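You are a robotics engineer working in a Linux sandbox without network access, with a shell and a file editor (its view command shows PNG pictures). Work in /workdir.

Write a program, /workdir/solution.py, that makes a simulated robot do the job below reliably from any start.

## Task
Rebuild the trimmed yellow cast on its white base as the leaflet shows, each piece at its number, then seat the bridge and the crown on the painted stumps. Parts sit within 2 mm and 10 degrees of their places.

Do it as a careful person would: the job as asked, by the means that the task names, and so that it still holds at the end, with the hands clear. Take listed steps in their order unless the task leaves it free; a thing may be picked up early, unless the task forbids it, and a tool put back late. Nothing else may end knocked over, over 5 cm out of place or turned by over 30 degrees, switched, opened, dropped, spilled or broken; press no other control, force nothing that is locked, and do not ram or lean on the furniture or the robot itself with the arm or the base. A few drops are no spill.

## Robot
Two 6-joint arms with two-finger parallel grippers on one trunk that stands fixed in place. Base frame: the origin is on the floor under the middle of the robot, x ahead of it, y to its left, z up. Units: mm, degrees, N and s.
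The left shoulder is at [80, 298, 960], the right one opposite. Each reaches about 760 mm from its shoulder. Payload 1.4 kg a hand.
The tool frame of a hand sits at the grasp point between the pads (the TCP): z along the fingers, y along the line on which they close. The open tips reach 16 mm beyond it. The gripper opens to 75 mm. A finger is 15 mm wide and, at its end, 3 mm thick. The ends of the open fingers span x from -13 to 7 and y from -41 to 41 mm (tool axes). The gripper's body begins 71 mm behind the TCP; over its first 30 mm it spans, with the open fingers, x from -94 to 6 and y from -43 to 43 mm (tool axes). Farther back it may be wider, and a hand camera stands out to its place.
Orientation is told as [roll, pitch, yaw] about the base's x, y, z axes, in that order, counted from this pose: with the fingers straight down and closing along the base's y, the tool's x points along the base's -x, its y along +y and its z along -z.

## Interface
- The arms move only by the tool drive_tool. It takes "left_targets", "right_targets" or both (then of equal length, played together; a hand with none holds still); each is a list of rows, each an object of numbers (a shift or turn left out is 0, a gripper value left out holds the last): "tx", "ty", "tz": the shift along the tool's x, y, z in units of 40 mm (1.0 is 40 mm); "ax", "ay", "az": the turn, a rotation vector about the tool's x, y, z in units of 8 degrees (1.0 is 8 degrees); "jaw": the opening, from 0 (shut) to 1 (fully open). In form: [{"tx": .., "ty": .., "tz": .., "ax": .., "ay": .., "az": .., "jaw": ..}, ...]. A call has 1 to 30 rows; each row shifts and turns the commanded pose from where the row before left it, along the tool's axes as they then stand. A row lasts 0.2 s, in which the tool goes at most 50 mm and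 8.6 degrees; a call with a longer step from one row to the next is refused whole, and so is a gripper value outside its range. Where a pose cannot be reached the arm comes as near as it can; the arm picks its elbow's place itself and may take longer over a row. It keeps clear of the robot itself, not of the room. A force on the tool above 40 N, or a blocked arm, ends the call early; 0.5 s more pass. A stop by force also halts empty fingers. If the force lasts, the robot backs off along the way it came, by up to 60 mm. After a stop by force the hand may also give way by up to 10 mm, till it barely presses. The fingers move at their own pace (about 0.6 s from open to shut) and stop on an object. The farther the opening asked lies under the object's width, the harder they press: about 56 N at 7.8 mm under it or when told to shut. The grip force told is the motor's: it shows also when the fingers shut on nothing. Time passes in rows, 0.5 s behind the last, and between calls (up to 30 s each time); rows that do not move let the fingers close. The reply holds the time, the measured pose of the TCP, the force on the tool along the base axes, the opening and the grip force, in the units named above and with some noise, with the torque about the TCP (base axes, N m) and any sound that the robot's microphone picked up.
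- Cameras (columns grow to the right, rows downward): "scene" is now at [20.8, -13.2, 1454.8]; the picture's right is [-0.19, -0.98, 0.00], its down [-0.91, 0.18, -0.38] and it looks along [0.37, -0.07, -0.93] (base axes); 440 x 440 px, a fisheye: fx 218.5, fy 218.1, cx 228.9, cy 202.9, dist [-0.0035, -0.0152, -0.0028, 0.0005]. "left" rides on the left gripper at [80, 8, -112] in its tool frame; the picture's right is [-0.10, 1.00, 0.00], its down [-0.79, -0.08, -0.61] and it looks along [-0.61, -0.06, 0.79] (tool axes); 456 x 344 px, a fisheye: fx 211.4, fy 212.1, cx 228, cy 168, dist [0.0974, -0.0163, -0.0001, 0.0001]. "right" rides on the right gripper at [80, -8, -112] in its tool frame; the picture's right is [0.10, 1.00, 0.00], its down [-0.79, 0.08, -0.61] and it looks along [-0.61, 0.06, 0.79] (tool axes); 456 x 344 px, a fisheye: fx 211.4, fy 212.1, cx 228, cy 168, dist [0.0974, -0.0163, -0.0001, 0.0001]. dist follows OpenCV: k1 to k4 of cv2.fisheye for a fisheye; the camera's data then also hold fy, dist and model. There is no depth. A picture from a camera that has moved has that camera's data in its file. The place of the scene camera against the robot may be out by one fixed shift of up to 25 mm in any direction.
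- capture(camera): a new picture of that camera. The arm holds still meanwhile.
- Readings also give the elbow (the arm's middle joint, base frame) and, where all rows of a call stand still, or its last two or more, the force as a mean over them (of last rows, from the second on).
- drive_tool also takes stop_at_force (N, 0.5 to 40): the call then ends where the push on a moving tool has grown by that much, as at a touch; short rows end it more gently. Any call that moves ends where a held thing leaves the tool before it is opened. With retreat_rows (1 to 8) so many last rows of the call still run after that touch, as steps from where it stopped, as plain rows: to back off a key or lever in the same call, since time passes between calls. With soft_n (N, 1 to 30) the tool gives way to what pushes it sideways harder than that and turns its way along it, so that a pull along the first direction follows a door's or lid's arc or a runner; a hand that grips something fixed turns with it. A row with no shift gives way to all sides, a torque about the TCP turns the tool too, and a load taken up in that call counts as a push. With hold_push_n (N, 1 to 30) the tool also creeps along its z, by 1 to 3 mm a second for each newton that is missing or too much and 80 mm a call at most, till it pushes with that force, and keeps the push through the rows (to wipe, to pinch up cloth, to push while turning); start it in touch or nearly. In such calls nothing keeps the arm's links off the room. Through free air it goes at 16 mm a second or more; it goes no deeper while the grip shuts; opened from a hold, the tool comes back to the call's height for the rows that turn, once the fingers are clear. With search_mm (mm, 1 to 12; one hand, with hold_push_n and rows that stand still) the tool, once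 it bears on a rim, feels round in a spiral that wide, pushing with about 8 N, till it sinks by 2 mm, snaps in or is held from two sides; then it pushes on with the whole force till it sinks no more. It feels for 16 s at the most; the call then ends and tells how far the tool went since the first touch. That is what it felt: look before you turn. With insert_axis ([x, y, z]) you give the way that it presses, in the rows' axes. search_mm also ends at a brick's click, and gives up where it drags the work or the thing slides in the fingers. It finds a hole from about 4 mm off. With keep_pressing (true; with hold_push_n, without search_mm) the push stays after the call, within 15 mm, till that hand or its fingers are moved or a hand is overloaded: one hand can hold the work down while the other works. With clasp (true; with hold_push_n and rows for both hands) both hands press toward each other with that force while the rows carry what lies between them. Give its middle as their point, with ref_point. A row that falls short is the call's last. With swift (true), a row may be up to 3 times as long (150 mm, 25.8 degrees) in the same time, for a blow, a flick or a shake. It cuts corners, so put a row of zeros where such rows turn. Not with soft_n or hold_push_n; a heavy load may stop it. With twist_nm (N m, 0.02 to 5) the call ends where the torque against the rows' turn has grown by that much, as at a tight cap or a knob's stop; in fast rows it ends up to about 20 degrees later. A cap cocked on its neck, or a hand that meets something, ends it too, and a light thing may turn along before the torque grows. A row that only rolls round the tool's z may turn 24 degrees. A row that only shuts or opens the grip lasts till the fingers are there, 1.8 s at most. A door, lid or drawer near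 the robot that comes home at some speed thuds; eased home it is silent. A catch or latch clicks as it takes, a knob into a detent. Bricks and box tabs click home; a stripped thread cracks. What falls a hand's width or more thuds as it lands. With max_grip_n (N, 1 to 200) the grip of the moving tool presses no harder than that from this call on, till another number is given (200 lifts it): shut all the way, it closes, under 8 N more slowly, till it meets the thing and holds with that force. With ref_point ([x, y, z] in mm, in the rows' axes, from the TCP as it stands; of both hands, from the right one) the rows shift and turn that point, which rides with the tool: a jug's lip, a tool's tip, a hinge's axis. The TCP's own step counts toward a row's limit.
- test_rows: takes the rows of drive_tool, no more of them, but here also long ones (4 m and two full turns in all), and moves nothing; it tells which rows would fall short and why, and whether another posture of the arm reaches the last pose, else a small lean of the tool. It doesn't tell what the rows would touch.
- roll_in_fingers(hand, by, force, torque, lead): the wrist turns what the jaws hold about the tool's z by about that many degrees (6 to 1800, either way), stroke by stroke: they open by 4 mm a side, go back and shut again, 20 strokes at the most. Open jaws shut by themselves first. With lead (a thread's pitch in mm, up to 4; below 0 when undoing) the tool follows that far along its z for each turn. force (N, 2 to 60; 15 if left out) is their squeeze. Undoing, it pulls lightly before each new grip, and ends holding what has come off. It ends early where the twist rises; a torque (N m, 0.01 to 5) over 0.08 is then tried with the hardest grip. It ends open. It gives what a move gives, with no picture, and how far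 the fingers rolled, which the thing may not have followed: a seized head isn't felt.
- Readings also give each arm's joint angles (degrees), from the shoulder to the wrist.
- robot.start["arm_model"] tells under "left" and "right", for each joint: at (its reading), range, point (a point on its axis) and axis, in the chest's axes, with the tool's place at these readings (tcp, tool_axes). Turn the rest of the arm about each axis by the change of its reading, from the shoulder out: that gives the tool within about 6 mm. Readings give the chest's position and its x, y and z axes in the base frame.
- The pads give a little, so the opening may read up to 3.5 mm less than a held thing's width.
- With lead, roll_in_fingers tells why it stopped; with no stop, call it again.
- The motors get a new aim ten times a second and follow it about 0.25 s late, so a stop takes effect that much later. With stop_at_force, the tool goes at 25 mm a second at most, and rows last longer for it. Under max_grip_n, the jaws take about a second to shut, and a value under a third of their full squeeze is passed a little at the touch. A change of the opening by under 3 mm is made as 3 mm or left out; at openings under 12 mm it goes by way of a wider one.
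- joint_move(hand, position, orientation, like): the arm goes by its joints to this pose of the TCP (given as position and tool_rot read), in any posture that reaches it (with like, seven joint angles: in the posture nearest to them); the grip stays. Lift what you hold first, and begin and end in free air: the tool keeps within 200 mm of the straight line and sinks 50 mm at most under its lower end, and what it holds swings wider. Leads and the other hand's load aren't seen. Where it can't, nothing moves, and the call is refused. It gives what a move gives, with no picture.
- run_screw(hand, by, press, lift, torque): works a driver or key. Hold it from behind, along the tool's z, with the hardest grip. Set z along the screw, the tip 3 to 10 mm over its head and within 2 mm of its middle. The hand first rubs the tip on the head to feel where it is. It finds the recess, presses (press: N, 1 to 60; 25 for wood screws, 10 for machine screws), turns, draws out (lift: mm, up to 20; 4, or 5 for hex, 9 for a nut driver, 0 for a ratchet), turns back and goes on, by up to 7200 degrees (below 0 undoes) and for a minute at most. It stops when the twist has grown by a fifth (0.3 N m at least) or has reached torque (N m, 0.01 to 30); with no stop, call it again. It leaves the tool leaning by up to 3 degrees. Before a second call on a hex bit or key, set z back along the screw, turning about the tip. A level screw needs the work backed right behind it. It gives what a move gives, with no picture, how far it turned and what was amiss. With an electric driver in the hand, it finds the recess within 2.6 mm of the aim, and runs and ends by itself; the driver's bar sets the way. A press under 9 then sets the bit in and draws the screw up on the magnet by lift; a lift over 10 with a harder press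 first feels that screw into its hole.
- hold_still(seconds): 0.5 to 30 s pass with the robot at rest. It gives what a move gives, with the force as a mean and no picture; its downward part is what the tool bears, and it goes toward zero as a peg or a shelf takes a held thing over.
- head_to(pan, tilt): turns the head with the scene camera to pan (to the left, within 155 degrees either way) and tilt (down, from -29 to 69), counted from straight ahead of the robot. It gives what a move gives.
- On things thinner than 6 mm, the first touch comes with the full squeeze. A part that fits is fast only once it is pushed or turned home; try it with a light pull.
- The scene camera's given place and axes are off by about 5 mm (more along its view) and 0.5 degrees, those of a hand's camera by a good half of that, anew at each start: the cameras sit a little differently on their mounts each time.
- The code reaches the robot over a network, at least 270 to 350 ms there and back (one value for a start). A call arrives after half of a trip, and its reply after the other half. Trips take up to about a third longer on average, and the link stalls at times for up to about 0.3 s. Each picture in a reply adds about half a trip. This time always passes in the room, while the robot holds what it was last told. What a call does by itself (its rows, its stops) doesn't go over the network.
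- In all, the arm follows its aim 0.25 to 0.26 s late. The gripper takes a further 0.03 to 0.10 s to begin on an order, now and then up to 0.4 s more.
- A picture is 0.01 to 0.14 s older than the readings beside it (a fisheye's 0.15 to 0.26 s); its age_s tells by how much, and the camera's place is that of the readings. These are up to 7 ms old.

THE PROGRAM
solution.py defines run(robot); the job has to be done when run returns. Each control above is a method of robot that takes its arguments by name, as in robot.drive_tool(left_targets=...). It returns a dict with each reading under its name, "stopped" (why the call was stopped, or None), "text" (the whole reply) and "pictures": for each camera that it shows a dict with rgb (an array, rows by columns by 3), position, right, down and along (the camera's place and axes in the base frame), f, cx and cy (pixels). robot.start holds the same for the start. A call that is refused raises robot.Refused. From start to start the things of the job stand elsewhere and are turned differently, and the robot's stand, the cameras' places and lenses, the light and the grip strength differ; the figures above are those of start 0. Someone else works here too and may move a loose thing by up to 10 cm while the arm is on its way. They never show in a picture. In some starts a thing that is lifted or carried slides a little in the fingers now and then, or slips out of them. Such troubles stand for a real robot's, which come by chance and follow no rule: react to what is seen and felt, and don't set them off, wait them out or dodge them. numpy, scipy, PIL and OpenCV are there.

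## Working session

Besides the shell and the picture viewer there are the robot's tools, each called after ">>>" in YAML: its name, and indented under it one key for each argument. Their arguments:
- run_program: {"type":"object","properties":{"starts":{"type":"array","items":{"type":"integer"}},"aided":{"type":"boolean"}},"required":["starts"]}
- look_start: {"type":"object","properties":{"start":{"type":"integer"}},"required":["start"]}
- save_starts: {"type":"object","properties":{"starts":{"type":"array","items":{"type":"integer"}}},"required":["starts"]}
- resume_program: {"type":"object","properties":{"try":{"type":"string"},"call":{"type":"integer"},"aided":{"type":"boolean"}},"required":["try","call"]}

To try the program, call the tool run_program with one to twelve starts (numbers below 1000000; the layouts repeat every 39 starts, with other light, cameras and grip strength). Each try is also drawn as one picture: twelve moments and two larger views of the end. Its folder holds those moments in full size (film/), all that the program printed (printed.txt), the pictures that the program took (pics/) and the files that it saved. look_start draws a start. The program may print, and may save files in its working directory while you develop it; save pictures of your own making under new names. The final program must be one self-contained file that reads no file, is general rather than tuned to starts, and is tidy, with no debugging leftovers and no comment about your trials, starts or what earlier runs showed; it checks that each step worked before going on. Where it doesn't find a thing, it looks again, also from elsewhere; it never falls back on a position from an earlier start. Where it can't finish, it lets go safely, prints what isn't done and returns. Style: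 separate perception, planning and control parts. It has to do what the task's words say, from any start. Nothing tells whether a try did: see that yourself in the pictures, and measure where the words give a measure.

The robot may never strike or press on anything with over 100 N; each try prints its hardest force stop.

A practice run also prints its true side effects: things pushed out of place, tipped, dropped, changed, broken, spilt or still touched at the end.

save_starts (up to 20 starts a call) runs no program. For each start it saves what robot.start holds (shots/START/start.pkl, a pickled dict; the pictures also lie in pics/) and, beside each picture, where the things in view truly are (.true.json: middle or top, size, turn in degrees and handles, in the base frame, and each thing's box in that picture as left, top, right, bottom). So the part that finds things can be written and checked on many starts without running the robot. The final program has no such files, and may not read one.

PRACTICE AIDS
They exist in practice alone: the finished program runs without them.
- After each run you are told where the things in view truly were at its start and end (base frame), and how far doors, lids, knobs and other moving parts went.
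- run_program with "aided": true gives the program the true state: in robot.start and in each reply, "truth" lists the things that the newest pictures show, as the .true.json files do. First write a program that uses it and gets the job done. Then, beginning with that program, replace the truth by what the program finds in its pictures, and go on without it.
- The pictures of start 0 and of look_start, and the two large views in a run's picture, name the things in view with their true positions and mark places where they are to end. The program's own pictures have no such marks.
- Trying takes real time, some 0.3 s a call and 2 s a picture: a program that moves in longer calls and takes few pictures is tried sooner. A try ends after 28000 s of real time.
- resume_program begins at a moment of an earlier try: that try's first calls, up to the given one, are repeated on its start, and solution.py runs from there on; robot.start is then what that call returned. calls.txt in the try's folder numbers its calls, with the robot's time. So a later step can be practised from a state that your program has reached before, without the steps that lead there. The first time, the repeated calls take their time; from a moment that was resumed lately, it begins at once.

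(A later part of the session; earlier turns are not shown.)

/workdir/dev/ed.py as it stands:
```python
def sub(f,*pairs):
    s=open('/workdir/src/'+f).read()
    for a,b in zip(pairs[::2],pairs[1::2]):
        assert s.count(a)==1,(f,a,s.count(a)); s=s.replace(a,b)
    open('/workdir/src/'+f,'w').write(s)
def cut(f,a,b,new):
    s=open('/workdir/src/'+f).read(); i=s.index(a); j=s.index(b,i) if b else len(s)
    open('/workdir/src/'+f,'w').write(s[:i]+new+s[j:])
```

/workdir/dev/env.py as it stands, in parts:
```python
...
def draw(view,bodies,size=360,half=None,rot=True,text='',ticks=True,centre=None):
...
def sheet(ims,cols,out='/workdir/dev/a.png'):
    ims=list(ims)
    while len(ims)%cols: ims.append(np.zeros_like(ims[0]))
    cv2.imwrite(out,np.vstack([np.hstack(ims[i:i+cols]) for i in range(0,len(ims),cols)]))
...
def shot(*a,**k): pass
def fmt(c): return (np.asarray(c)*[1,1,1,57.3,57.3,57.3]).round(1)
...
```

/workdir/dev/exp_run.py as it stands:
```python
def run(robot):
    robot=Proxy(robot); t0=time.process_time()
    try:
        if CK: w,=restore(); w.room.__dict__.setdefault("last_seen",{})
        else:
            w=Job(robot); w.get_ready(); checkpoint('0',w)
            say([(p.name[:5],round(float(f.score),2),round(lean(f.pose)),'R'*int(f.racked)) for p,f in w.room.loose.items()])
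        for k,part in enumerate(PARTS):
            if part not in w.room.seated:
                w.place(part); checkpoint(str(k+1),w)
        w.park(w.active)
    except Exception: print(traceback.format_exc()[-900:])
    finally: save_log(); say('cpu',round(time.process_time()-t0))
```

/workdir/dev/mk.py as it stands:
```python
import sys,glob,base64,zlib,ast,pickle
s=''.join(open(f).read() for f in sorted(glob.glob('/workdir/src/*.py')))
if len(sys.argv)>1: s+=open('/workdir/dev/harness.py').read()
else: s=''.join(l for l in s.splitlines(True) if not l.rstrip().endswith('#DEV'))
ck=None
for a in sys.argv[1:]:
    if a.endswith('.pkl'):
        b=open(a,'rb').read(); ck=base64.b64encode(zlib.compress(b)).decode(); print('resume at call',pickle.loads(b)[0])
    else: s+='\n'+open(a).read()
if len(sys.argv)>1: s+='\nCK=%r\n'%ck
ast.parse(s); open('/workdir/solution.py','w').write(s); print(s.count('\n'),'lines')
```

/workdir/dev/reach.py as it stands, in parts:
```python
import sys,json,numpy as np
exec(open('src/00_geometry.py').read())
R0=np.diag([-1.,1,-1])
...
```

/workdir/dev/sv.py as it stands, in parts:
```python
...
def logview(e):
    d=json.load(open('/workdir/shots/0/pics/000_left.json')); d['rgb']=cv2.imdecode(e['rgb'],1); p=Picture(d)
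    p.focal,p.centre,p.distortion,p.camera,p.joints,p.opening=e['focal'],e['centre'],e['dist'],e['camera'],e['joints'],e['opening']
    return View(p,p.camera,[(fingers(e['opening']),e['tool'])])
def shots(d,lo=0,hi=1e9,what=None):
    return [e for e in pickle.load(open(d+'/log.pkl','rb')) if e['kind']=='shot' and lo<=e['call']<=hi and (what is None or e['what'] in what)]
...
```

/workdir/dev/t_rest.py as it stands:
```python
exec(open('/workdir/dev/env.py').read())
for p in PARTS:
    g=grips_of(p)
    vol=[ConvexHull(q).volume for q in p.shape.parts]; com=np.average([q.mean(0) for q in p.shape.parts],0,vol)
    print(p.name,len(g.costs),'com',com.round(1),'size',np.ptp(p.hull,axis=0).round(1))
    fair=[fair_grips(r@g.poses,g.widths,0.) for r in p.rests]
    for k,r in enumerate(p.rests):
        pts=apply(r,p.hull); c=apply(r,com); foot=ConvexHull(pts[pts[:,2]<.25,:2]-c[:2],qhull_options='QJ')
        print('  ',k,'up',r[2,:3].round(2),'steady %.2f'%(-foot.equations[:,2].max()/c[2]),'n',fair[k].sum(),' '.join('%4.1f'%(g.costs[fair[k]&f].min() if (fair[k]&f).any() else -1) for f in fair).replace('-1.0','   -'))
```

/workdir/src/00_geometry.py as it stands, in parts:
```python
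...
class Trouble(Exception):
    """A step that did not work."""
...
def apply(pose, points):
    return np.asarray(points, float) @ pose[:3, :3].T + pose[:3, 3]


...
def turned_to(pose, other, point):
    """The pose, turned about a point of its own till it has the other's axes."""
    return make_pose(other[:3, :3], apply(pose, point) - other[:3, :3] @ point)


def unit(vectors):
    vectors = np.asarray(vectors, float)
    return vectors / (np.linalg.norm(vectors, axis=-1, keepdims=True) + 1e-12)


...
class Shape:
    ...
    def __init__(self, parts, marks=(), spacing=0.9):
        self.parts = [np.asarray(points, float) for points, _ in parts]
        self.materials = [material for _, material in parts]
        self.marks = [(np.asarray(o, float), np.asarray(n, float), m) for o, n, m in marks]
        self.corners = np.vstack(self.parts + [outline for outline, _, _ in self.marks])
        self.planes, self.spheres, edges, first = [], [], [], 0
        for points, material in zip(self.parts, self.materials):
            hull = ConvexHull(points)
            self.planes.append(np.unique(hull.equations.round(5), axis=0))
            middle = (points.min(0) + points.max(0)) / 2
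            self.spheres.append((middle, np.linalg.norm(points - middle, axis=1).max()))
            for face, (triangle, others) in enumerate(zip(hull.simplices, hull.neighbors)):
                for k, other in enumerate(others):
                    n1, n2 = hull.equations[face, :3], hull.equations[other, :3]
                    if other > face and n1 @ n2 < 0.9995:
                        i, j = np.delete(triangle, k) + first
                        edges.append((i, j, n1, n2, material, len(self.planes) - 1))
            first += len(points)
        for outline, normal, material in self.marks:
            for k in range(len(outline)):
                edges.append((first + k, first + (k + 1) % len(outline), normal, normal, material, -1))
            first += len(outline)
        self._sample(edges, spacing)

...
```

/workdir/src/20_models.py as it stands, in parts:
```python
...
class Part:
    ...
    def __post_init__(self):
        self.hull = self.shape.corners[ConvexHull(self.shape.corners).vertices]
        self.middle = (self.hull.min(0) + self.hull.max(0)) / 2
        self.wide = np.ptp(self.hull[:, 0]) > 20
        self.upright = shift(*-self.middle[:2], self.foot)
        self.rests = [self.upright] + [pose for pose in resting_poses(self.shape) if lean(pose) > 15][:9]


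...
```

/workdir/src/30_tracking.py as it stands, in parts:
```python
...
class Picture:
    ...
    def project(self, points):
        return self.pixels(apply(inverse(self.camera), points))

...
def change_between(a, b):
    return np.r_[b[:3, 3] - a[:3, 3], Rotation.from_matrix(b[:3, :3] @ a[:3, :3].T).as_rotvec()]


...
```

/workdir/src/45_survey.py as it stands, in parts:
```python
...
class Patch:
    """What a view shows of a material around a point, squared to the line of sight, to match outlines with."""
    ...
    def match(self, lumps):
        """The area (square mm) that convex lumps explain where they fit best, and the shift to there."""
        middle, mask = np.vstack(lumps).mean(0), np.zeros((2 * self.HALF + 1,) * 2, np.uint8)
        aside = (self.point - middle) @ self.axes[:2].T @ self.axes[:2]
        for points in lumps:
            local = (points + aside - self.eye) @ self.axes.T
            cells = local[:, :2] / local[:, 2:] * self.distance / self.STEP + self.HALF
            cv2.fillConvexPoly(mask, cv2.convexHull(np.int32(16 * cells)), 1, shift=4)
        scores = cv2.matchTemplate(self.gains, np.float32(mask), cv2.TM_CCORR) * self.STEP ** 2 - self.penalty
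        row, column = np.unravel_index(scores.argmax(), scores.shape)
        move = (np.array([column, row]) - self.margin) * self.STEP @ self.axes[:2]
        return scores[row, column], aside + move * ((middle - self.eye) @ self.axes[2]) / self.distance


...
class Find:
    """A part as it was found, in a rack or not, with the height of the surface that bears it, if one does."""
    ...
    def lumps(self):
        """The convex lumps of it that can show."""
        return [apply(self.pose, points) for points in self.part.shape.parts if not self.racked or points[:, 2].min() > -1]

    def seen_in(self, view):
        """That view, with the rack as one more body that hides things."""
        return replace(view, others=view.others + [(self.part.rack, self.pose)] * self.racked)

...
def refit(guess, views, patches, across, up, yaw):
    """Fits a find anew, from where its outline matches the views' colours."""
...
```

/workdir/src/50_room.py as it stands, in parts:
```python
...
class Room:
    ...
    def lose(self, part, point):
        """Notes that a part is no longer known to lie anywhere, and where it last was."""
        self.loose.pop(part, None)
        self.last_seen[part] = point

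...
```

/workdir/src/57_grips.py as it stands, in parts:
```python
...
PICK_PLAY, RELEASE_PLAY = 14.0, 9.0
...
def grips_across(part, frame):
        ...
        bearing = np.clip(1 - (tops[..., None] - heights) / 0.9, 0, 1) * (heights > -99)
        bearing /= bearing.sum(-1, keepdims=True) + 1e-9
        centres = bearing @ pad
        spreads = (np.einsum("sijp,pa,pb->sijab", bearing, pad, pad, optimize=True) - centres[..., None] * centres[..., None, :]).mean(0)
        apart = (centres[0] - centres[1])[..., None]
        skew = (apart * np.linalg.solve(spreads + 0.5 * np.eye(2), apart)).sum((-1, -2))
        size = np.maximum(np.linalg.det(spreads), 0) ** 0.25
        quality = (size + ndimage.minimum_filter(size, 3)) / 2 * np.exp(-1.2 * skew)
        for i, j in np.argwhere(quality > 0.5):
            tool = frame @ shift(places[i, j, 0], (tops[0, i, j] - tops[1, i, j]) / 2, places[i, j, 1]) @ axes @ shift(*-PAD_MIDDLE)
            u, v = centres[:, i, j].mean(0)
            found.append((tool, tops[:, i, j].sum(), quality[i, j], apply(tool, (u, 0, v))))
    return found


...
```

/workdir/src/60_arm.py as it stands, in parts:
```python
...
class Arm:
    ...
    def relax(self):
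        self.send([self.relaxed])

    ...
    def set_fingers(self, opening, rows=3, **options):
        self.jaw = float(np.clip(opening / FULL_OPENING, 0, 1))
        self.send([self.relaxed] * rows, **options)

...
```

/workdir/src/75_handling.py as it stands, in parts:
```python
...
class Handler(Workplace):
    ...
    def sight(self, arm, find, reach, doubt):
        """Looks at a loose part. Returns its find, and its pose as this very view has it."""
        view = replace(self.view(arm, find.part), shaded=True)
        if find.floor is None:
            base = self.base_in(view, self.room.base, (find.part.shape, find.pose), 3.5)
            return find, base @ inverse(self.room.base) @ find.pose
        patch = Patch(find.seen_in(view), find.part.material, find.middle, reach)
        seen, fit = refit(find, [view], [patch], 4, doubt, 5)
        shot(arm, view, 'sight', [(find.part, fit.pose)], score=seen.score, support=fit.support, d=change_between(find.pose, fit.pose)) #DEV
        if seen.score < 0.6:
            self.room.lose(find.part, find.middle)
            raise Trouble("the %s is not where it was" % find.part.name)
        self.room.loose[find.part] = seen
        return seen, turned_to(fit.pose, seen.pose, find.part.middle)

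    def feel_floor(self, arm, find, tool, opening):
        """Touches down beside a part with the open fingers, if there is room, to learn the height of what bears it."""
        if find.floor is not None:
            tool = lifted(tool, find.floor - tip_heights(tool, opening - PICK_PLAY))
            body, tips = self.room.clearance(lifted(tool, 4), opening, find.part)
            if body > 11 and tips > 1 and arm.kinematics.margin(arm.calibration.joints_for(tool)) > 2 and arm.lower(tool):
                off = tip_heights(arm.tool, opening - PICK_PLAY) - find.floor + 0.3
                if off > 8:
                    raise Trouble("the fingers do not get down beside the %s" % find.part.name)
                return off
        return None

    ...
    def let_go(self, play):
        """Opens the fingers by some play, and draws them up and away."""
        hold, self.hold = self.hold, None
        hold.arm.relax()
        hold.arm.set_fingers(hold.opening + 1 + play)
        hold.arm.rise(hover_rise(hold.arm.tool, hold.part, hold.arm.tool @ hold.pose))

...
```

>>> resume_program:
  try: "029_start4"
  call: 315
  aided: true

```text
start 4: the program ran to its end; ended at 727 s after 32 calls; force stops 0; side effects: none; picture: runs/032_start4/film.png
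truly, at the start (base frame, mm): white cast base middle [463.0, 97.0, 767.0], turned -54.0 degrees; red die middle [631.0, 73.0, 754.0], turned -141.0 degrees; gap piece middle [580.0, 115.0, 751.0], turned -67.0 degrees; short front piece middle [364.0, 153.0, 760.0], turned -43.0 degrees; long front piece middle [509.0, -133.0, 755.0], turned -120.0 degrees; green die middle [328.0, 43.0, 754.0], turned 167.0 degrees; molar piece middle [557.0, -181.0, 745.0], turned -16.0 degrees; porcelain bridge middle [414.0, 210.0, 766.0], turned -43.0 degrees; wooden die rack middle [363.0, 152.0, 753.0], turned -43.0 degrees; cast leaflet middle [671.0, 234.0, 873.0], turned -38.0 degrees; wooden die rack middle [528.0, -25.0, 753.0], turned -50.0 degrees
truly, at the end (base frame, mm): white cast base middle [463.0, 97.0, 767.0], turned -54.0 degrees; short front piece middle [441.0, 95.0, 799.0], turned -89.0 degrees; long front piece middle [391.0, -21.0, 755.0], turned -123.0 degrees; green die middle [328.0, 43.0, 754.0], turned 167.0 degrees; molar piece middle [557.0, -181.0, 745.0], turned -16.0 degrees; wooden die rack middle [528.0, -25.0, 753.0], turned -50.0 degrees; wooden die rack middle [363.0, 152.0, 753.0], turned -42.0 degrees; bur stand middle [603.0, -130.0, 751.0], turned -45.0 degrees; blue polishing lens middle [650.0, -6.0, 764.0], turned -45.0 degrees; black sanding drum middle [669.0, -25.0, 767.0], turned -45.0 degrees; green polishing cone middle [688.0, -44.0, 770.0], turned -45.0 degrees; blue drying rack middle [688.0, -45.0, 749.0], turned -45.0 degrees; white felt wheel middle [707.0, -64.0, 763.0], turned -45.0 degrees; pink grinding stone middle [726.0, -83.0, 766.0], turned -45.0 degrees; cast leaflet middle [671.0, 234.0, 873.0], turned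 -38.0 degrees
687.2 15.2 4.6 [388.8, -17.0, 772.8]
688.4 28.3 0.1 [388.9, -17.2, 772.7]
28 [([395.0, -24.0, 755.0], 19, -124.0)]
691.9 14.6 23.5 [389.1, -17.4, 772.7]
shut [([392.0, -20.0, 756.0], 2, -124.0)]
693.8 15.2 5.2 [389.5, -17.8, 772.8]
695.0 28.2 0.1 [388.9, -17.1, 772.7]
28 [([391.0, -21.0, 756.0], 0, -124.0)]
698.3 14.6 22.8 [388.8, -17.1, 772.8]
shut [([391.0, -20.0, 756.0], 0, -124.0)]
700.2 15.2 5.1 [388.9, -17.1, 773.0]
701.4 28.2 0.2 [388.8, -17.1, 772.7]
28 [([391.0, -20.0, 755.0], 0, -124.0)]
704.7 14.6 23.7 [389.0, -17.4, 772.7]
shut [([391.0, -21.0, 756.0], 0, -123.0)]
707.2 15.2 5.0 [389.0, -17.4, 772.7]
708.2 28.2 0.1 [388.8, -17.2, 772.7]
28 [([391.0, -21.0, 755.0], 0, -123.0)]
711.5 14.6 22.9 [388.8, -17.3, 772.7]
shut [([391.0, -21.0, 756.0], 0, -123.0)]
713.4 15.2 5.2 [389.2, -17.8, 772.7]
714.4 28.2 0.0 [388.8, -17.3, 772.7]
28 [([391.0, -21.0, 755.0], 0, -123.0)]
717.7 14.6 23.3 [388.7, -17.3, 772.7]
shut [([391.0, -21.0, 756.0], 0, -123.0)]
719.5 15.2 5.1 [388.9, -17.4, 772.8]
720.5 28.2 0.0 [388.8, -17.4, 772.7]
28 [([391.0, -21.0, 755.0], 0, -124.0)]
724.0 14.6 23.5 [388.7, -17.3, 772.6]
shut [([391.0, -21.0, 756.0], 0, -123.0)]
725.9 75.0 0.0 [388.7, -17.4, 772.6]
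726.9 75.0 0.1 [388.7, -17.4, 772.6]
```

```bash
cd /workdir; cat > solution.py <<'EOF'
def run(robot):
    def show(tag):
        r=robot.capture(camera='right'); t=[t for t in r['truth'] if 'long' in t['name']]
        print(tag,[(x['centre'],x['tilt'],x['yaw']) for x in t])
    def go(j,n,**k):
        r=robot.drive_tool(right_targets=[dict(jaw=j/75)]*n,**k); print(j,r['right_width'],r['right_grip_force'],r['right_position'],end=' '); return r['right_width']
    for k in (1.5,0.5,1.0,2.0):
        w=go(0,1)
        go(w+k,3); show('')
        go(27.8,3); show('')
        go(0,7,max_grip_n=25); show('shut')
EOF
```

```text
(no output)
```

>>> resume_program:
  try: "029_start4"
  call: 315
  aided: true

```text
start 4: the program ran to its end; ended at 721 s after 28 calls; force stops 0; side effects: dc piece5 is still touched; picture: runs/033_start4/film.png
truly, at the start (base frame, mm): white cast base middle [463.0, 97.0, 767.0], turned -54.0 degrees; red die middle [631.0, 73.0, 754.0], turned -141.0 degrees; gap piece middle [580.0, 115.0, 751.0], turned -67.0 degrees; short front piece middle [364.0, 153.0, 760.0], turned -43.0 degrees; long front piece middle [509.0, -133.0, 755.0], turned -120.0 degrees; green die middle [328.0, 43.0, 754.0], turned 167.0 degrees; molar piece middle [557.0, -181.0, 745.0], turned -16.0 degrees; porcelain bridge middle [414.0, 210.0, 766.0], turned -43.0 degrees; wooden die rack middle [363.0, 152.0, 753.0], turned -43.0 degrees; cast leaflet middle [671.0, 234.0, 873.0], turned -38.0 degrees; wooden die rack middle [528.0, -25.0, 753.0], turned -50.0 degrees
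truly, at the end (base frame, mm): white cast base middle [463.0, 97.0, 767.0], turned -54.0 degrees; long front piece middle [391.0, -21.0, 756.0], turned -123.0 degrees; green die middle [328.0, 43.0, 754.0], turned 167.0 degrees; molar piece middle [557.0, -181.0, 745.0], turned -16.0 degrees; porcelain bridge middle [413.0, 210.0, 766.0], turned -41.0 degrees; porcelain crown middle [557.0, 0.0, 766.0], turned -50.0 degrees; wooden die rack middle [528.0, -25.0, 753.0], turned -50.0 degrees; wooden die rack middle [363.0, 152.0, 753.0], turned -42.0 degrees; bur stand middle [603.0, -130.0, 751.0], turned -45.0 degrees; blue polishing lens middle [650.0, -6.0, 764.0], turned -45.0 degrees; black sanding drum middle [669.0, -25.0, 767.0], turned -45.0 degrees; green polishing cone middle [688.0, -44.0, 770.0], turned -45.0 degrees; blue drying rack middle [688.0, -45.0, 749.0], turned -45.0 degrees; white felt wheel middle [707.0, -64.0, 763.0], turned -45.0 degrees; pink grinding stone middle [726.0, -83.0, 766.0], turned -45.0 degrees; cast leaflet middle [671.0, 234.0, 873.0], turned -38.0 degrees
0 14.8 22.0 [388.8, -17.0, 772.7] 16.3 16.1 0.1 [389.0, -17.2, 772.7]  [([391.0, -21.0, 755.0], 0, -123.0)]
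27.8 28.1 0.0 [388.9, -17.2, 772.7]  [([391.0, -21.0, 755.0], 0, -123.0)]
0 14.6 24.1 [388.9, -17.2, 772.7] shut [([391.0, -21.0, 756.0], 0, -123.0)]
0 14.6 23.6 [388.9, -17.2, 772.7] 15.1 15.4 3.5 [388.9, -17.2, 772.7]  [([391.0, -21.0, 756.0], 0, -123.0)]
27.8 27.4 0.1 [388.9, -17.2, 772.7]  [([391.0, -21.0, 756.0], 0, -123.0)]
0 14.6 23.7 [388.9, -17.2, 772.7] shut [([391.0, -21.0, 756.0], 0, -123.0)]
0 14.6 23.7 [388.9, -17.2, 772.7] 15.6 15.7 0.4 [388.9, -17.2, 772.7]  [([391.0, -21.0, 756.0], 0, -123.0)]
27.8 27.7 0.1 [388.9, -17.2, 772.7]  [([391.0, -21.0, 755.0], 0, -123.0)]
0 14.6 23.4 [388.9, -17.2, 772.7] shut [([391.0, -21.0, 756.0], 0, -123.0)]
0 14.6 23.5 [388.9, -17.2, 772.7] 16.6 16.7 0.0 [388.9, -17.2, 772.7]  [([391.0, -21.0, 755.0], 0, -123.0)]
27.8 27.7 0.0 [388.9, -17.2, 772.7]  [([391.0, -21.0, 755.0], 0, -123.0)]
0 14.6 23.2 [388.9, -17.2, 772.7] shut [([391.0, -21.0, 756.0], 0, -123.0)]
```

```bash
cd /workdir; python dev/sv.py 029 339 440 - 25 70; python - <<'EOF'
exec(open('/workdir/dev/sv.py').read().split("if sys.argv[0]")[0])
for e in shots('runs/029_start4',339,440):
    t=[t for t in e['truth'] if 'long' in t['name']]
    print(e['call'],e['tool'][:3,3].round(),round(np.degrees(np.arcsin(e['tool'][2,0]))),e['opening'],[(x['centre'],x['tilt'],x['yaw']) for x in t])
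EOF
```

```text
339 [421. -39. 792.] 5 35.2 [([409.0, -43.0, 749.0], 90, -127.0)]
341 [419. -38. 775.] 5 35.2 [([409.0, -43.0, 749.0], 90, -127.0)]
344 [422. -35. 756.] 5 35.2 [([409.0, -43.0, 749.0], 90, -126.0)]
346 [421. -35. 756.] 4 35.2 [([409.0, -43.0, 749.0], 90, -126.0)]
348 [417. -37. 757.] 4 35.2 [([408.0, -43.0, 749.0], 90, -126.0)]
350 [415. -33. 759.] 4 35.2 [([408.0, -43.0, 749.0], 90, -125.0)]
352 [413. -27. 758.] 2 35.2 [([406.0, -42.0, 749.0], 90, -115.0)]
354 [414. -24. 757.] 1 35.2 [([406.0, -42.0, 749.0], 90, -115.0)]
356 [413. -23. 757.] 1 35.3 [([406.0, -42.0, 749.0], 90, -115.0)]
358 [412. -22. 758.] 0 35.3 [([406.0, -42.0, 749.0], 90, -115.0)]
364 [399. -20. 797.] -1 51.6 [([406.0, -42.0, 749.0], 90, -115.0)]
370 [405. -37. 795.] 3 51.2 [([406.0, -42.0, 749.0], 90, -115.0)]
372 [403. -40. 772.] -7 51.2 [([406.0, -42.0, 749.0], 90, -115.0)]
375 [408. -39. 757.] -7 51.2 [([406.0, -42.0, 749.0], 90, -115.0)]
377 [406. -38. 757.] -8 51.2 [([406.0, -42.0, 749.0], 90, -115.0)]
379 [403. -39. 758.] -7 51.2 [([406.0, -42.0, 749.0], 90, -115.0)]
381 [404. -39. 758.] -7 51.2 [([406.0, -42.0, 749.0], 90, -115.0)]
383 [404. -38. 759.] -7 51.2 [([406.0, -42.0, 749.0], 90, -115.0)]
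387 [403. -39. 783.] -7 37.0 [([404.0, -42.0, 772.0], 90, -115.0)]
390 [387.  42. 790.] -8 37.0 [([385.0, 43.0, 777.0], 89, 38.0)]
395 [385.  39. 761.] -8 37.0 [([383.0, 39.0, 749.0], 90, 36.0)]
399 [385.  38. 789.] -8 50.0 [([384.0, 39.0, 749.0], 90, 36.0)]
403 [377.  50. 789.] -45 51.6 [([334.0, -4.0, 749.0], 90, 40.0)]
423 [342.  11. 791.] 9 34.0 [([334.0, -4.0, 749.0], 90, 40.0)]
425 [341.   9. 775.] 9 34.0 [([334.0, -4.0, 749.0], 90, 40.0)]
428 [341.   9. 761.] 9 34.0 [([335.0, -4.0, 750.0], 53, 36.0)]
430 [342.  10. 764.] 9 34.0 [([331.0, 1.0, 749.0], 90, 35.0)]
432 [348.  13. 761.] 7 34.0 [([332.0, 0.0, 749.0], 90, 32.0)]
434 [350.  13. 763.] 7 34.0 [([332.0, -1.0, 749.0], 90, 30.0)]
436 [353.  13. 764.] 7 34.0 [([333.0, -2.0, 749.0], 90, 29.0)]
```

View /workdir/dev/a.png

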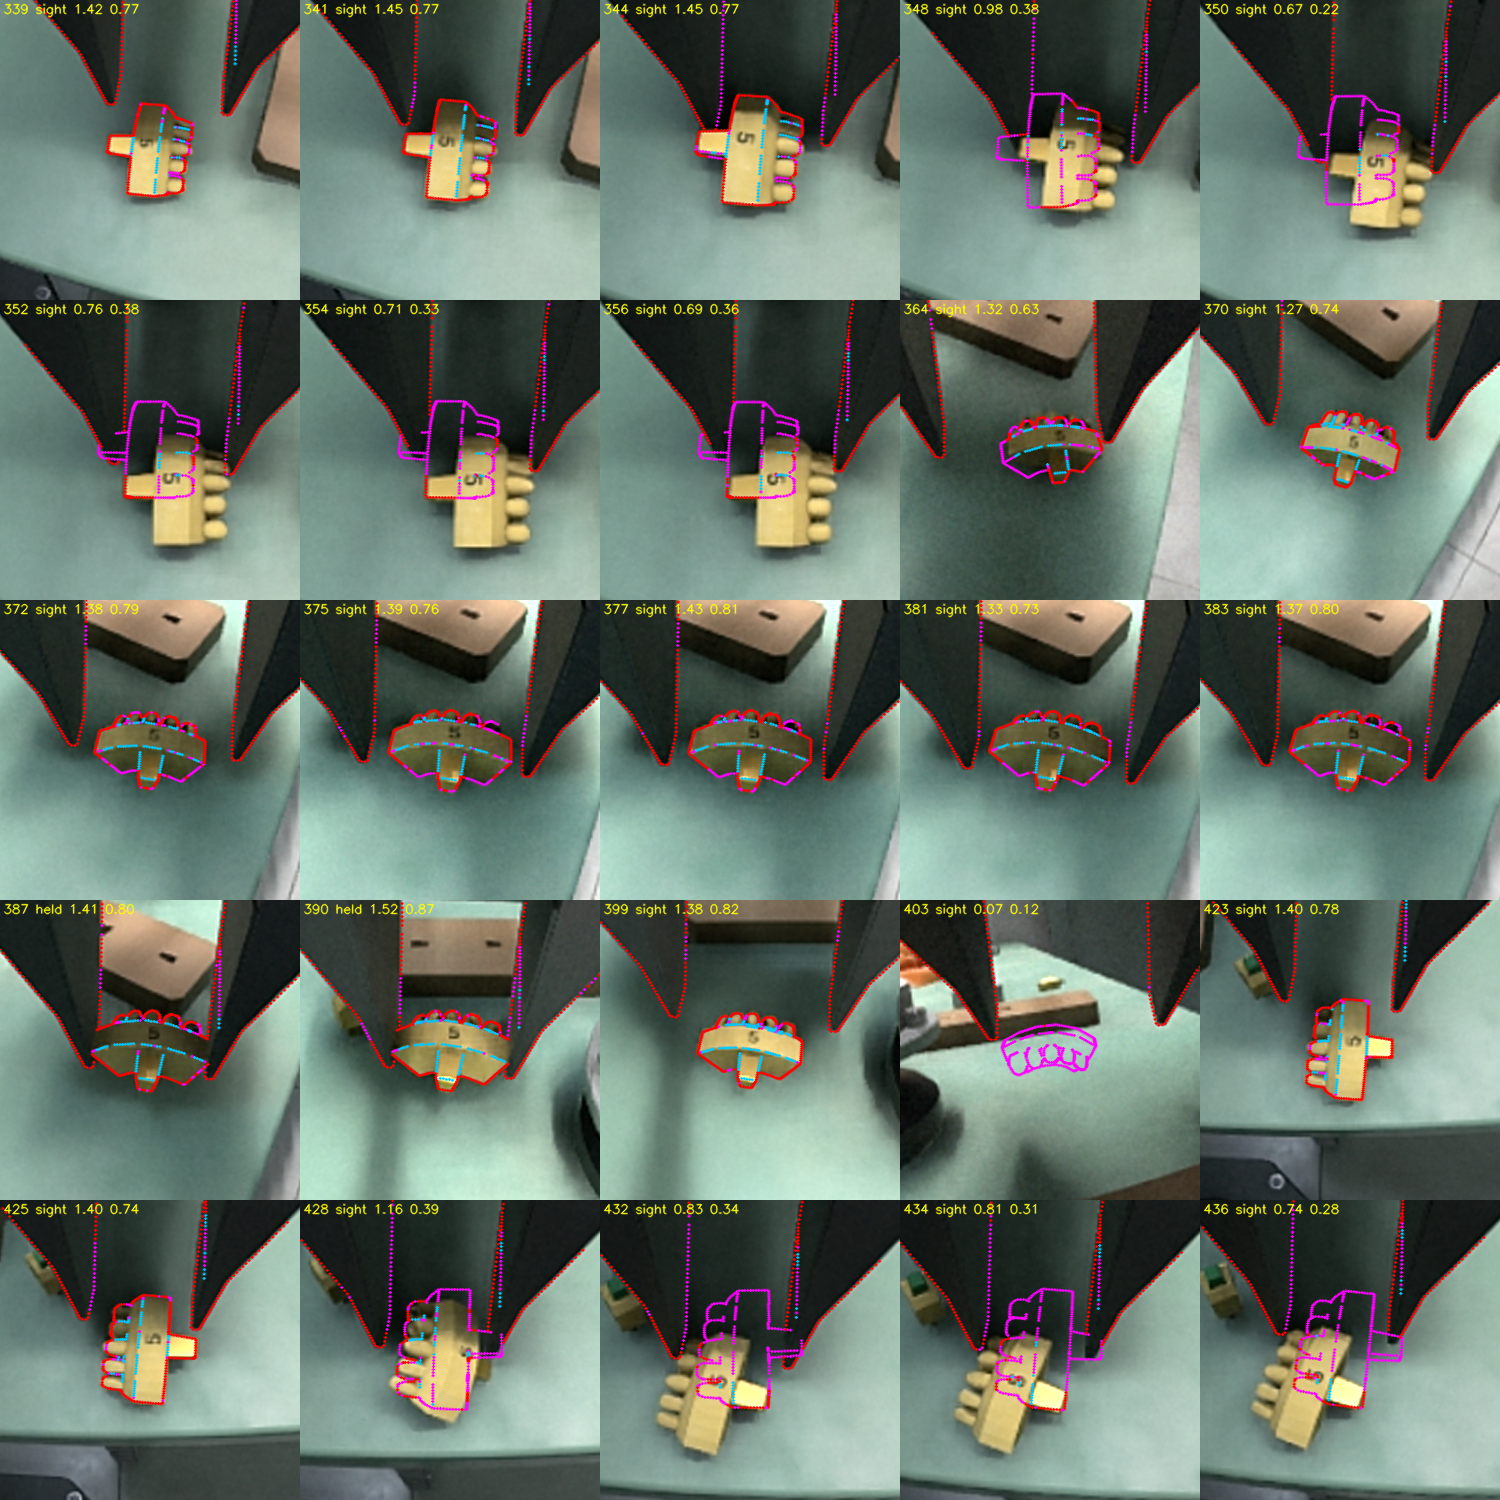

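```bash
cd /workdir; cat > dev/t_sight.py <<'EOF'
exec(open('/workdir/dev/sv.py').read().split("if sys.argv[0]")[0])
E=shots('runs/029_start4',344,350); part=PIECES[4]
ims=[]
for a,e in zip(E,E[1:]):
    v=logview(e); v.shaded=True
    t=[t for t in e['truth'] if 'long' in t['name']][0]
    find=Find(part,E[0]['parts'][0][1],False,BENCH); find=Find(part,find.pose,False,apply(find.pose,part.hull)[:,2].min())
    patch=Patch(find.seen_in(v),part.material,find.middle,5)
    print(e['call'],patch.match(find.lumps()), v.picture.bright)
    seen,fit=refit(find,[v],[patch],4,.5,5); print(seen.score,fit.support,fmt(change_between(find.pose,fit.pose)))
    ims+=[cv2.resize(np.uint8(np.dstack([patch.gains*127+128]*3))[::-1,::-1],(300,300)),draw(v,[(part.shape,find.pose)],300),draw(v,[(part.shape,fit.pose)],300)]
    c=np.int32(v.picture.project(find.middle)); print(v.picture.rgb[c[1]-15:c[1]+15:6,c[0]].round().tolist())
sheet(ims,3)
EOF
python dev/t_sight.py
```

```text
346 (np.float64(401.94137719726564), array([-2.41,  1.77,  0.26])) 152.0
1.2432287423844 0.4829594162127313 [-0.9  1.7 -1.4  2.9 -2.1 -0.3]
[[168.0, 150.0, 95.0], [170.0, 153.0, 99.0], [167.0, 149.0, 92.0], [164.0, 148.0, 101.0], [147.0, 131.0, 89.0]]
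348 (np.float64(390.44362182617186), array([-2.07,  2.36,  0.67])) 155.0
1.3646671127512657 0.6316358489541753 [-0.2  1.4  0.3  4.2  3.6 -2.7]
[[169.0, 151.0, 93.0], [171.0, 153.0, 98.0], [167.0, 149.0, 93.0], [157.0, 140.0, 92.0], [135.0, 119.0, 79.0]]
350 (np.float64(430.2090637207031), array([-2.03,  2.41,  0.79])) 164.0
1.4322370409739984 0.7269664341077476 [-0.   1.5 -1.3  2.8 -0.1  0.9]
[[184.0, 164.0, 104.0], [180.0, 161.0, 101.0], [173.0, 155.0, 96.0], [167.0, 150.0, 95.0], [135.0, 119.0, 78.0]]
```

View /workdir/dev/a.png

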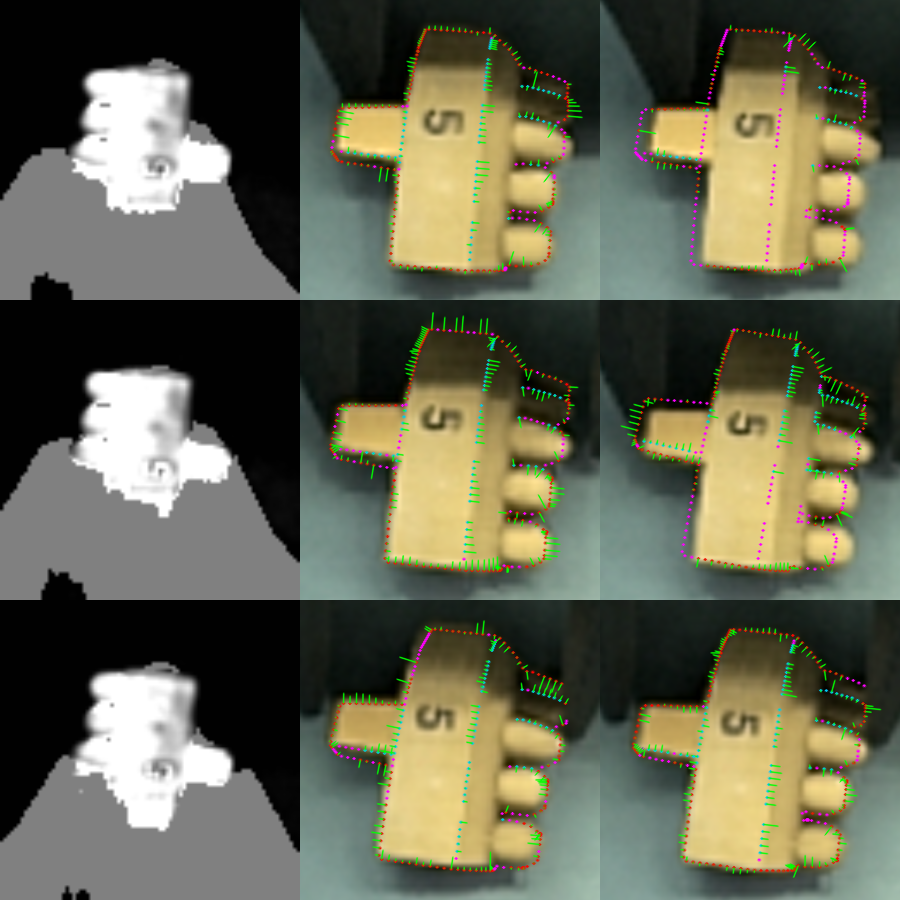

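```bash
cd /workdir; cat > /tmp/e.py <<'EOF'
exec(open('/workdir/dev/ed.py').read())
sub('00_geometry.py','''def unit(vectors):''','''def middle_of(points):
    return (points.min(0) + points.max(0)) / 2


def unit(vectors):''','middle = (points.min(0) + points.max(0)) / 2\n            self.spheres','middle = middle_of(points)\n            self.spheres')
sub('20_models.py','self.middle = (self.hull.min(0) + self.hull.max(0)) / 2','self.middle = middle_of(self.hull)')
sub('45_survey.py','middle, mask = np.vstack(lumps).mean(0), np.zeros','middle, mask = middle_of(np.vstack(lumps)), np.zeros')
sub('75_handling.py','patch = Patch(find.seen_in(view), find.part.material, find.middle, reach)','patch = Patch(find.seen_in(view), find.part.material, middle_of(np.vstack(find.lumps())), reach)',
'''        """Opens the fingers by some play, and draws them up and away."""
        hold, self.hold = self.hold, None
        hold.arm.relax()
''','''        """Eases the grip off so that nothing is flung, opens the fingers by some play, and draws them up."""
        hold, self.hold = self.hold, None
        hold.arm.relax()
        hold.arm.set_fingers(hold.arm.opening + 1.7, 4)
''')
sub('57_grips.py','''        for i, j in np.argwhere(quality > 0.5):
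''','''        passes = (np.max(faces, (1, 2))[:, None, None] - tops).max(0) < PICK_PLAY / 3
        for i, j in np.argwhere((quality > 0.5) & passes):
''')
EOF
python /tmp/e.py; python dev/t_sight.py | grep -v '^\[\[';  python dev/t_rest.py | awk '/^short|^long|^molar/{p=1} /^green|^bridge/{p=0} p'
cat > dev/t_sights.py <<'EOF'
exec(open('/workdir/dev/sv.py').read().split("if sys.argv[0]")[0])
for r in sys.argv[1].split(','):
  for d in glob.glob('runs/%s*'%r):
    E=shots(d,what=['sight'])
    for e in E:
        t=[t for t in e['truth'] or [] if t['name'].endswith(e['parts'][0][0].name)]
        p,T=e['parts'][0]
        print(d[5:8],e['call'],p.name[:5],'%.2f %.2f'%(e['score'],e['support']),t and (apply(T,p.middle)-t[0]['centre']).round(1))
EOF
python dev/t_sights.py 025,026,027,028 | awk '$5<0.62 || $4<1.05'
```

```text
346 (np.float64(505.30197265625), array([0.69, 0.46, 0.34])) 152.0
1.4404374159016557 0.7566576334972439 [ 0.2  0.3 -0.4  0.8 -1.4  0.2]
348 (np.float64(470.77179077148435), array([0.69, 0.53, 0.37])) 155.0
1.4420513868642326 0.7132540533205253 [ 0.5  1.  -1.5  2.6 -0.6  0.4]
350 (np.float64(500.94296801757815), array([0.05, 0.9 , 0.42])) 164.0
1.427181148788661 0.718076396835429 [ 0.   1.5 -1.3  3.2 -0.   0.5]
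short front piece 3098 com [-0.2  1.1  9.2] size [30.5 16.6 31.1]
   0 up [0. 0. 1.] steady 0.09 n 1511 -0.0  2.2    -    -    -    -  1.8  1.6  0.1
   1 up [ 0.9  -0.44  0.  ] steady 0.30 n 211  2.2  1.2    -    -  2.2    -    -  1.3  1.8
   2 up [-0.81 -0.58  0.  ] steady 0.20 n 183    -    -  1.2    -    -    -    -  1.3    -
   3 up [ 0.01 -0.92 -0.38] steady 0.19 n 146    -    -    -  1.6  1.6    -    -  1.6    -
   4 up [ 0.06  0.06 -1.  ] steady 0.09 n 738    -  2.2    -  1.6 -0.0  1.6  1.9  1.6    -
   5 up [-0.06  0.87 -0.49] steady 0.09 n 166    -    -    -    -  1.6  1.6  1.6    -    -
   6 up [0.14 0.99 0.  ] steady 0.08 n 173  1.8    -    -    -  1.9  1.6  1.2    -    -
   7 up [ 0.02 -1.    0.  ] steady 0.08 n 277  1.6  1.3  1.3  1.6  1.6    -    -  1.2    -
   8 up [ 0.67 -0.32  0.67] steady 0.05 n 619  0.1  1.8    -    -    -    -    -    -  0.1
long front piece 1725 com [0.2 1.5 9.4] size [37.8 17.7 31.1]
   0 up [0. 0. 1.] steady 0.07 n 857 -0.0    -    -  1.4    -  0.0  1.7  1.6
   1 up [-0.02 -0.91 -0.41] steady 0.39 n 154    -  1.5  1.6  2.3    -    -    -  1.5
   2 up [-0.06 -0.13 -0.99] steady 0.20 n 505    -  1.6  0.0  1.5  1.6    -  2.1  1.6
   3 up [-0.9  -0.43  0.  ] steady 0.15 n 38  1.4  2.3  1.5  1.4    -  1.4    -  2.3
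   4 up [ 0.01  0.92 -0.39] steady 0.15 n 180    -    -  1.6    -  1.5    -  1.5    -
   5 up [-0.56 -0.26  0.78] steady 0.11 n 295  0.0    -    -  1.4    -  0.0    -    -
   6 up [ 0.01  1.   -0.  ] steady 0.05 n 131  1.7    -  2.1    -  1.5    -  1.5    -
   7 up [-0.04 -1.    0.  ] steady 0.05 n 146  1.6  1.5  1.6  2.3    -    -    -  1.5
molar piece 1425 com [-0.1  0.1  9.9] size [10.  14.  30.6]
   0 up [0. 0. 1.] steady 0.05 n 763 -0.1  0.1  0.2  0.3    -  0.3
   1 up [-1.   -0.03  0.  ] steady 1.30 n 139  0.1 -0.0    -    -  0.1    -
   2 up [ 1.   -0.06 -0.  ] steady 1.13 n 137  0.2    -  0.1    -  0.2    -
   3 up [ 0.   -0.97 -0.26] steady 0.27 n 120  0.3    -    - -0.0 -0.0    -
   4 up [-0.  0. -1.] steady 0.25 n 329    -  0.1  0.2 -0.0 -0.1 -0.1
   5 up [ 0.    0.97 -0.23] steady 0.24 n 125  0.3    -    -    - -0.1 -0.1
026 231 blue  0.93 0.62 [ 1.2  1.3 -0.5]
026 233 blue  1.01 0.69 [ 1.4  0.5 -1.4]
026 254 blue  -0.13 0.07 [-1.1 -9.8 10.5]
026 329 blue  1.03 0.77 [2.4 0.6 1.5]
026 332 blue  1.03 0.72 [3.  2.8 2.6]
026 334 blue  1.02 0.75 [2.9 3.1 3. ]
026 336 blue  0.99 0.72 [2.9 3.3 2.9]
026 362 blue  0.95 0.75 [ 6.6 -3.5  0.7]
026 364 blue  0.99 0.77 [ 6.5 -1.7  0.8]
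026 370 blue  0.97 0.74 [ 5.4 -0.6  1. ]
026 372 blue  1.02 0.78 [ 6.  -0.7  0.8]
026 374 blue  1.03 0.78 [ 5.9 -0.7  0.7]
026 397 blue  0.89 0.71 [10.8 -0.5 -0.3]
026 399 blue  0.91 0.71 [10.3 -0.7 -0.2]
026 401 blue  0.93 0.70 [ 8.8 -0.6  0.1]
026 403 blue  0.97 0.71 [ 9.5 -0.9 -0.1]
026 405 blue  0.94 0.71 [10.2 -1.1 -0.3]
026 407 blue  0.88 0.72 [ 9.6 -0.7 -0.2]
026 421 blue  1.01 0.75 [ 7.1 -0.7 -0.1]
026 423 blue  1.01 0.76 [ 8.6 -1.7 -0. ]
026 425 blue  0.98 0.70 [ 6.8 -1.5  0.3]
026 427 blue  0.93 0.71 [ 6.6 -1.7  0.3]
026 429 blue  0.97 0.73 [ 8.3 -1.9  0.1]
026 431 blue  0.97 0.72 [ 8.6 -2.   0.1]
026 433 blue  0.98 0.72 [ 7.4 -1.6 -0. ]
026 451 blue  0.52 0.48 [0.3 5.4 1.5]
026 251 blue  0.86 0.74 [ 0.8  2.8 -2. ]
026 253 blue  0.79 0.67 [0.2 2.9 0.8]
026 256 blue  1.01 0.75 [1.4 2.4 0.7]
026 258 blue  0.97 0.66 [0.5 2.3 1.2]
026 274 blue  0.82 0.71 [ 0.7 -0.5 -0.3]
026 300 blue  0.92 0.80 [ 1.5  0.3 -0.6]
026 321 blue  0.11 0.26 [-4.3 -8.5  8.9]
026 384 blue  -0.03 0.31 [ 42.  -15.    0.2]
027 308 short 0.83 0.63 [1.1 2.9 4. ]
027 310 short 0.74 0.65 [1.3 9.1 8.4]
027 312 short 0.77 0.71 [2.  7.6 8. ]
027 314 short 0.80 0.70 [1.4 5.1 5.5]
027 316 short 0.58 0.48 [ 5.4 12.1  3.3]
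028 318 long  0.12 0.09 [-11.3  18.4   5.4]
```

```bash
cd /workdir; cat > /tmp/e.py <<'EOF'
exec(open('/workdir/dev/ed.py').read())
cut('75_handling.py','        patch = Patch(find.seen_in(view)','    def feel_floor','''        for reach in (reach, 18):
            patch = Patch(find.seen_in(view), find.part.material, middle_of(np.vstack(find.lumps())), reach)
            seen, fit = refit(find, [view], [patch], 4, doubt, 5)
            shot(arm, view, 'sight', [(find.part, fit.pose)], score=seen.score, support=fit.support, d=change_between(find.pose, fit.pose), guess=find) #DEV
            if seen.score > 0.6 and fit.support > 0.45:
                self.room.loose[find.part] = seen
                return seen, turned_to(fit.pose, seen.pose, find.part.middle)
        self.room.lose(find.part, find.middle)
        raise Trouble("the %s is not where it was" % find.part.name)

''')
EOF
python /tmp/e.py; python dev/mk.py dev/exp_run.py runs/028_start4/ck_4.pkl
```

```text
resume at call 291
2614 lines
```

>>> resume_program:
  try: "028_start4"
  call: 291
  aided: true

```text
start 4: the program ran to its end; ended at 1661 s after 510 calls; force stops 0; side effects: none; picture: runs/034_start4/film.png
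truly, at the start (base frame, mm): white cast base middle [463.0, 97.0, 767.0], turned -54.0 degrees; red die middle [631.0, 73.0, 754.0], turned -141.0 degrees; gap piece middle [580.0, 115.0, 751.0], turned -67.0 degrees; short front piece middle [364.0, 153.0, 760.0], turned -43.0 degrees; long front piece middle [509.0, -133.0, 755.0], turned -120.0 degrees; green die middle [328.0, 43.0, 754.0], turned 167.0 degrees; molar piece middle [557.0, -181.0, 745.0], turned -16.0 degrees; porcelain bridge middle [414.0, 210.0, 766.0], turned -43.0 degrees; wooden die rack middle [363.0, 152.0, 753.0], turned -43.0 degrees; cast leaflet middle [671.0, 234.0, 873.0], turned -38.0 degrees; wooden die rack middle [528.0, -25.0, 753.0], turned -50.0 degrees
truly, at the end (base frame, mm): white cast base middle [463.0, 97.0, 767.0], turned -54.0 degrees; red die middle [458.0, 126.0, 798.0], turned -139.0 degrees; gap piece middle [451.0, 118.0, 795.0], turned -131.0 degrees; blue die middle [445.0, 111.0, 798.0], turned -121.0 degrees; short front piece middle [441.0, 95.0, 799.0], turned -90.0 degrees; long front piece middle [457.0, 77.0, 799.0], turned -8.0 degrees; green die middle [479.0, 79.0, 798.0], turned 21.0 degrees; molar piece middle [488.0, 84.0, 799.0], turned 30.0 degrees; porcelain bridge middle [452.0, 119.0, 812.0], turned -131.0 degrees; porcelain crown middle [558.0, 0.0, 766.0], turned -50.0 degrees; wooden die rack middle [529.0, -24.0, 753.0], turned -50.0 degrees; blue polishing lens middle [650.0, -6.0, 764.0], turned -45.0 degrees; black sanding drum middle [669.0, -25.0, 767.0], turned -45.0 degrees; bur stand middle [603.0, -130.0, 751.0], turned -45.0 degrees; green polishing cone middle [688.0, -44.0, 770.0], turned -45.0 degrees; blue drying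 rack middle [688.0, -45.0, 749.0], turned -45.0 degrees

CK 6 457
477 pick molar piece right tilt -7 off 0.9 tries 4 [0. 0.4 0.8] w 14.0 13.0 sc 1.42
487 put 90 1 [-0.6 0.5 5.5 -0.1 -0. -0.4] 0.3
509 pick molar piece left tilt -45 off 3.7 tries 2 [-0.5 0.5 -0.8] w 14.0 13.2 sc 1.30
512 slid [0.5 -0.1 -1.3 -1. 5.7 -0.5]
519 put 0 1 [2. -2.6 5.8 -0.3 -0.4 -0.2] -0.2
545 pick molar piece left tilt -7 off 2.1 tries 2 [0. 0.5 -0.3] w 14.0 0.0 sc 1.16
Trouble: the fingers do not hold the molar piece as meant
545
Trouble: the molar piece is not where it was
555
588 pick molar piece left tilt 0 off 2.8 tries 0 [-1.2 -0.7 0.8] w 14.0 13.3 sc 1.26
598 put 90 1 [-1.3 2. 2.8 0.3 0.2 0.] 0.1
628 pick molar piece right tilt -45 off 2.5 tries 6 [-0.3 1.5 0.4] w 14.0 8.6 sc 0.98
Trouble: the fingers do not hold the molar piece as meant
628
648 pick molar piece right tilt -8 off -1.3 tries 3 [0. 1.1 0.5] w 14.0 13.2 sc 1.32
659 put 90 2 [0.1 0.2 4.6 0.1 -0.1 -0.1] 0.8
677 pick molar piece left tilt 37 off 4.7 tries 0 [-0.3 0.1 -0.6] w 14.0 13.0 sc 1.00
688 put 0 2 [-2.5 0.6 2.7 -0.1 0. -0.] 0.3
689 slid [-6.6 -0.6 2. 3.1 -51.7 -2.2]
707 pick molar piece left tilt -30 off 1.7 tries 1 [-0.4 1.4 -0.6] w 14.0 13.2 sc 1.37
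725 in  [1.5 -0.2 4.5] P[1.8 0.1 1.2] P[1.9 0.2 0.3] P[1.7 -0.2 -0.] aim [0.1 0.1 9.8] h 0.8 [-0.1 1.8 0.2]
732 check [0. -0. 0.6 0.3 1.2 0.4] 1.14
CK 7 732
748 pick bridge left tilt 7 off 3.3 tries 1 [0.4 0.5 0.3] w 10.4 9.7 sc 1.03
766 in  [-0.2 -1.9 6.5] [-0.4 -0.1 2.9] P[-0.8 -0.1 2.] P[-0.9 0.2 2.4] aim [-0.7 0.1 6.] h 1.4 [0. -0.7 -0.3]
772 check [-0. -0. 0.5 17.4 -2.8 -2.2] 1.03
774 check [-0. 0. 0.7 -6.6 -0.5 -0.9] 0.96
CK 8 774
Trouble: the fingers do not get to the crown
801
Traceback (most recent call last):
  File "solution.py", line 2543, in place
    self.pick(find, self.arms[index], grip)
    ~~~~~~~~~^^^^^^^^^^^^^^^^^^^^^^^^^^^^^^
  File "solution.py", line 2310, in pick
    raise Trouble("the fingers do not get to the %s" % part.name)
<run_path>.Trouble: the fingers do not get to the crown

During handling of the above exception, another exception occurred:

Traceback (most recent call last):
  File "solution.py", line 2609, in run
    w.place(part); checkpoint(str(k+1),w)
    ~~~~~~~^^^^^^
  File "solution.py", line 2557, in place
    say(); budget() #DEV
           ~~~~~~^^
  File "solution.py", line 2597, in budget
    if len(TROUBLES)>=LIMIT: raise RuntimeError('too many troubles')
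                             ^^^^^^^^^^^^^^^^^^^^^^^^^^^^^^^^^^^^^^^
RuntimeError: too many troubles

801 cpu 79
```

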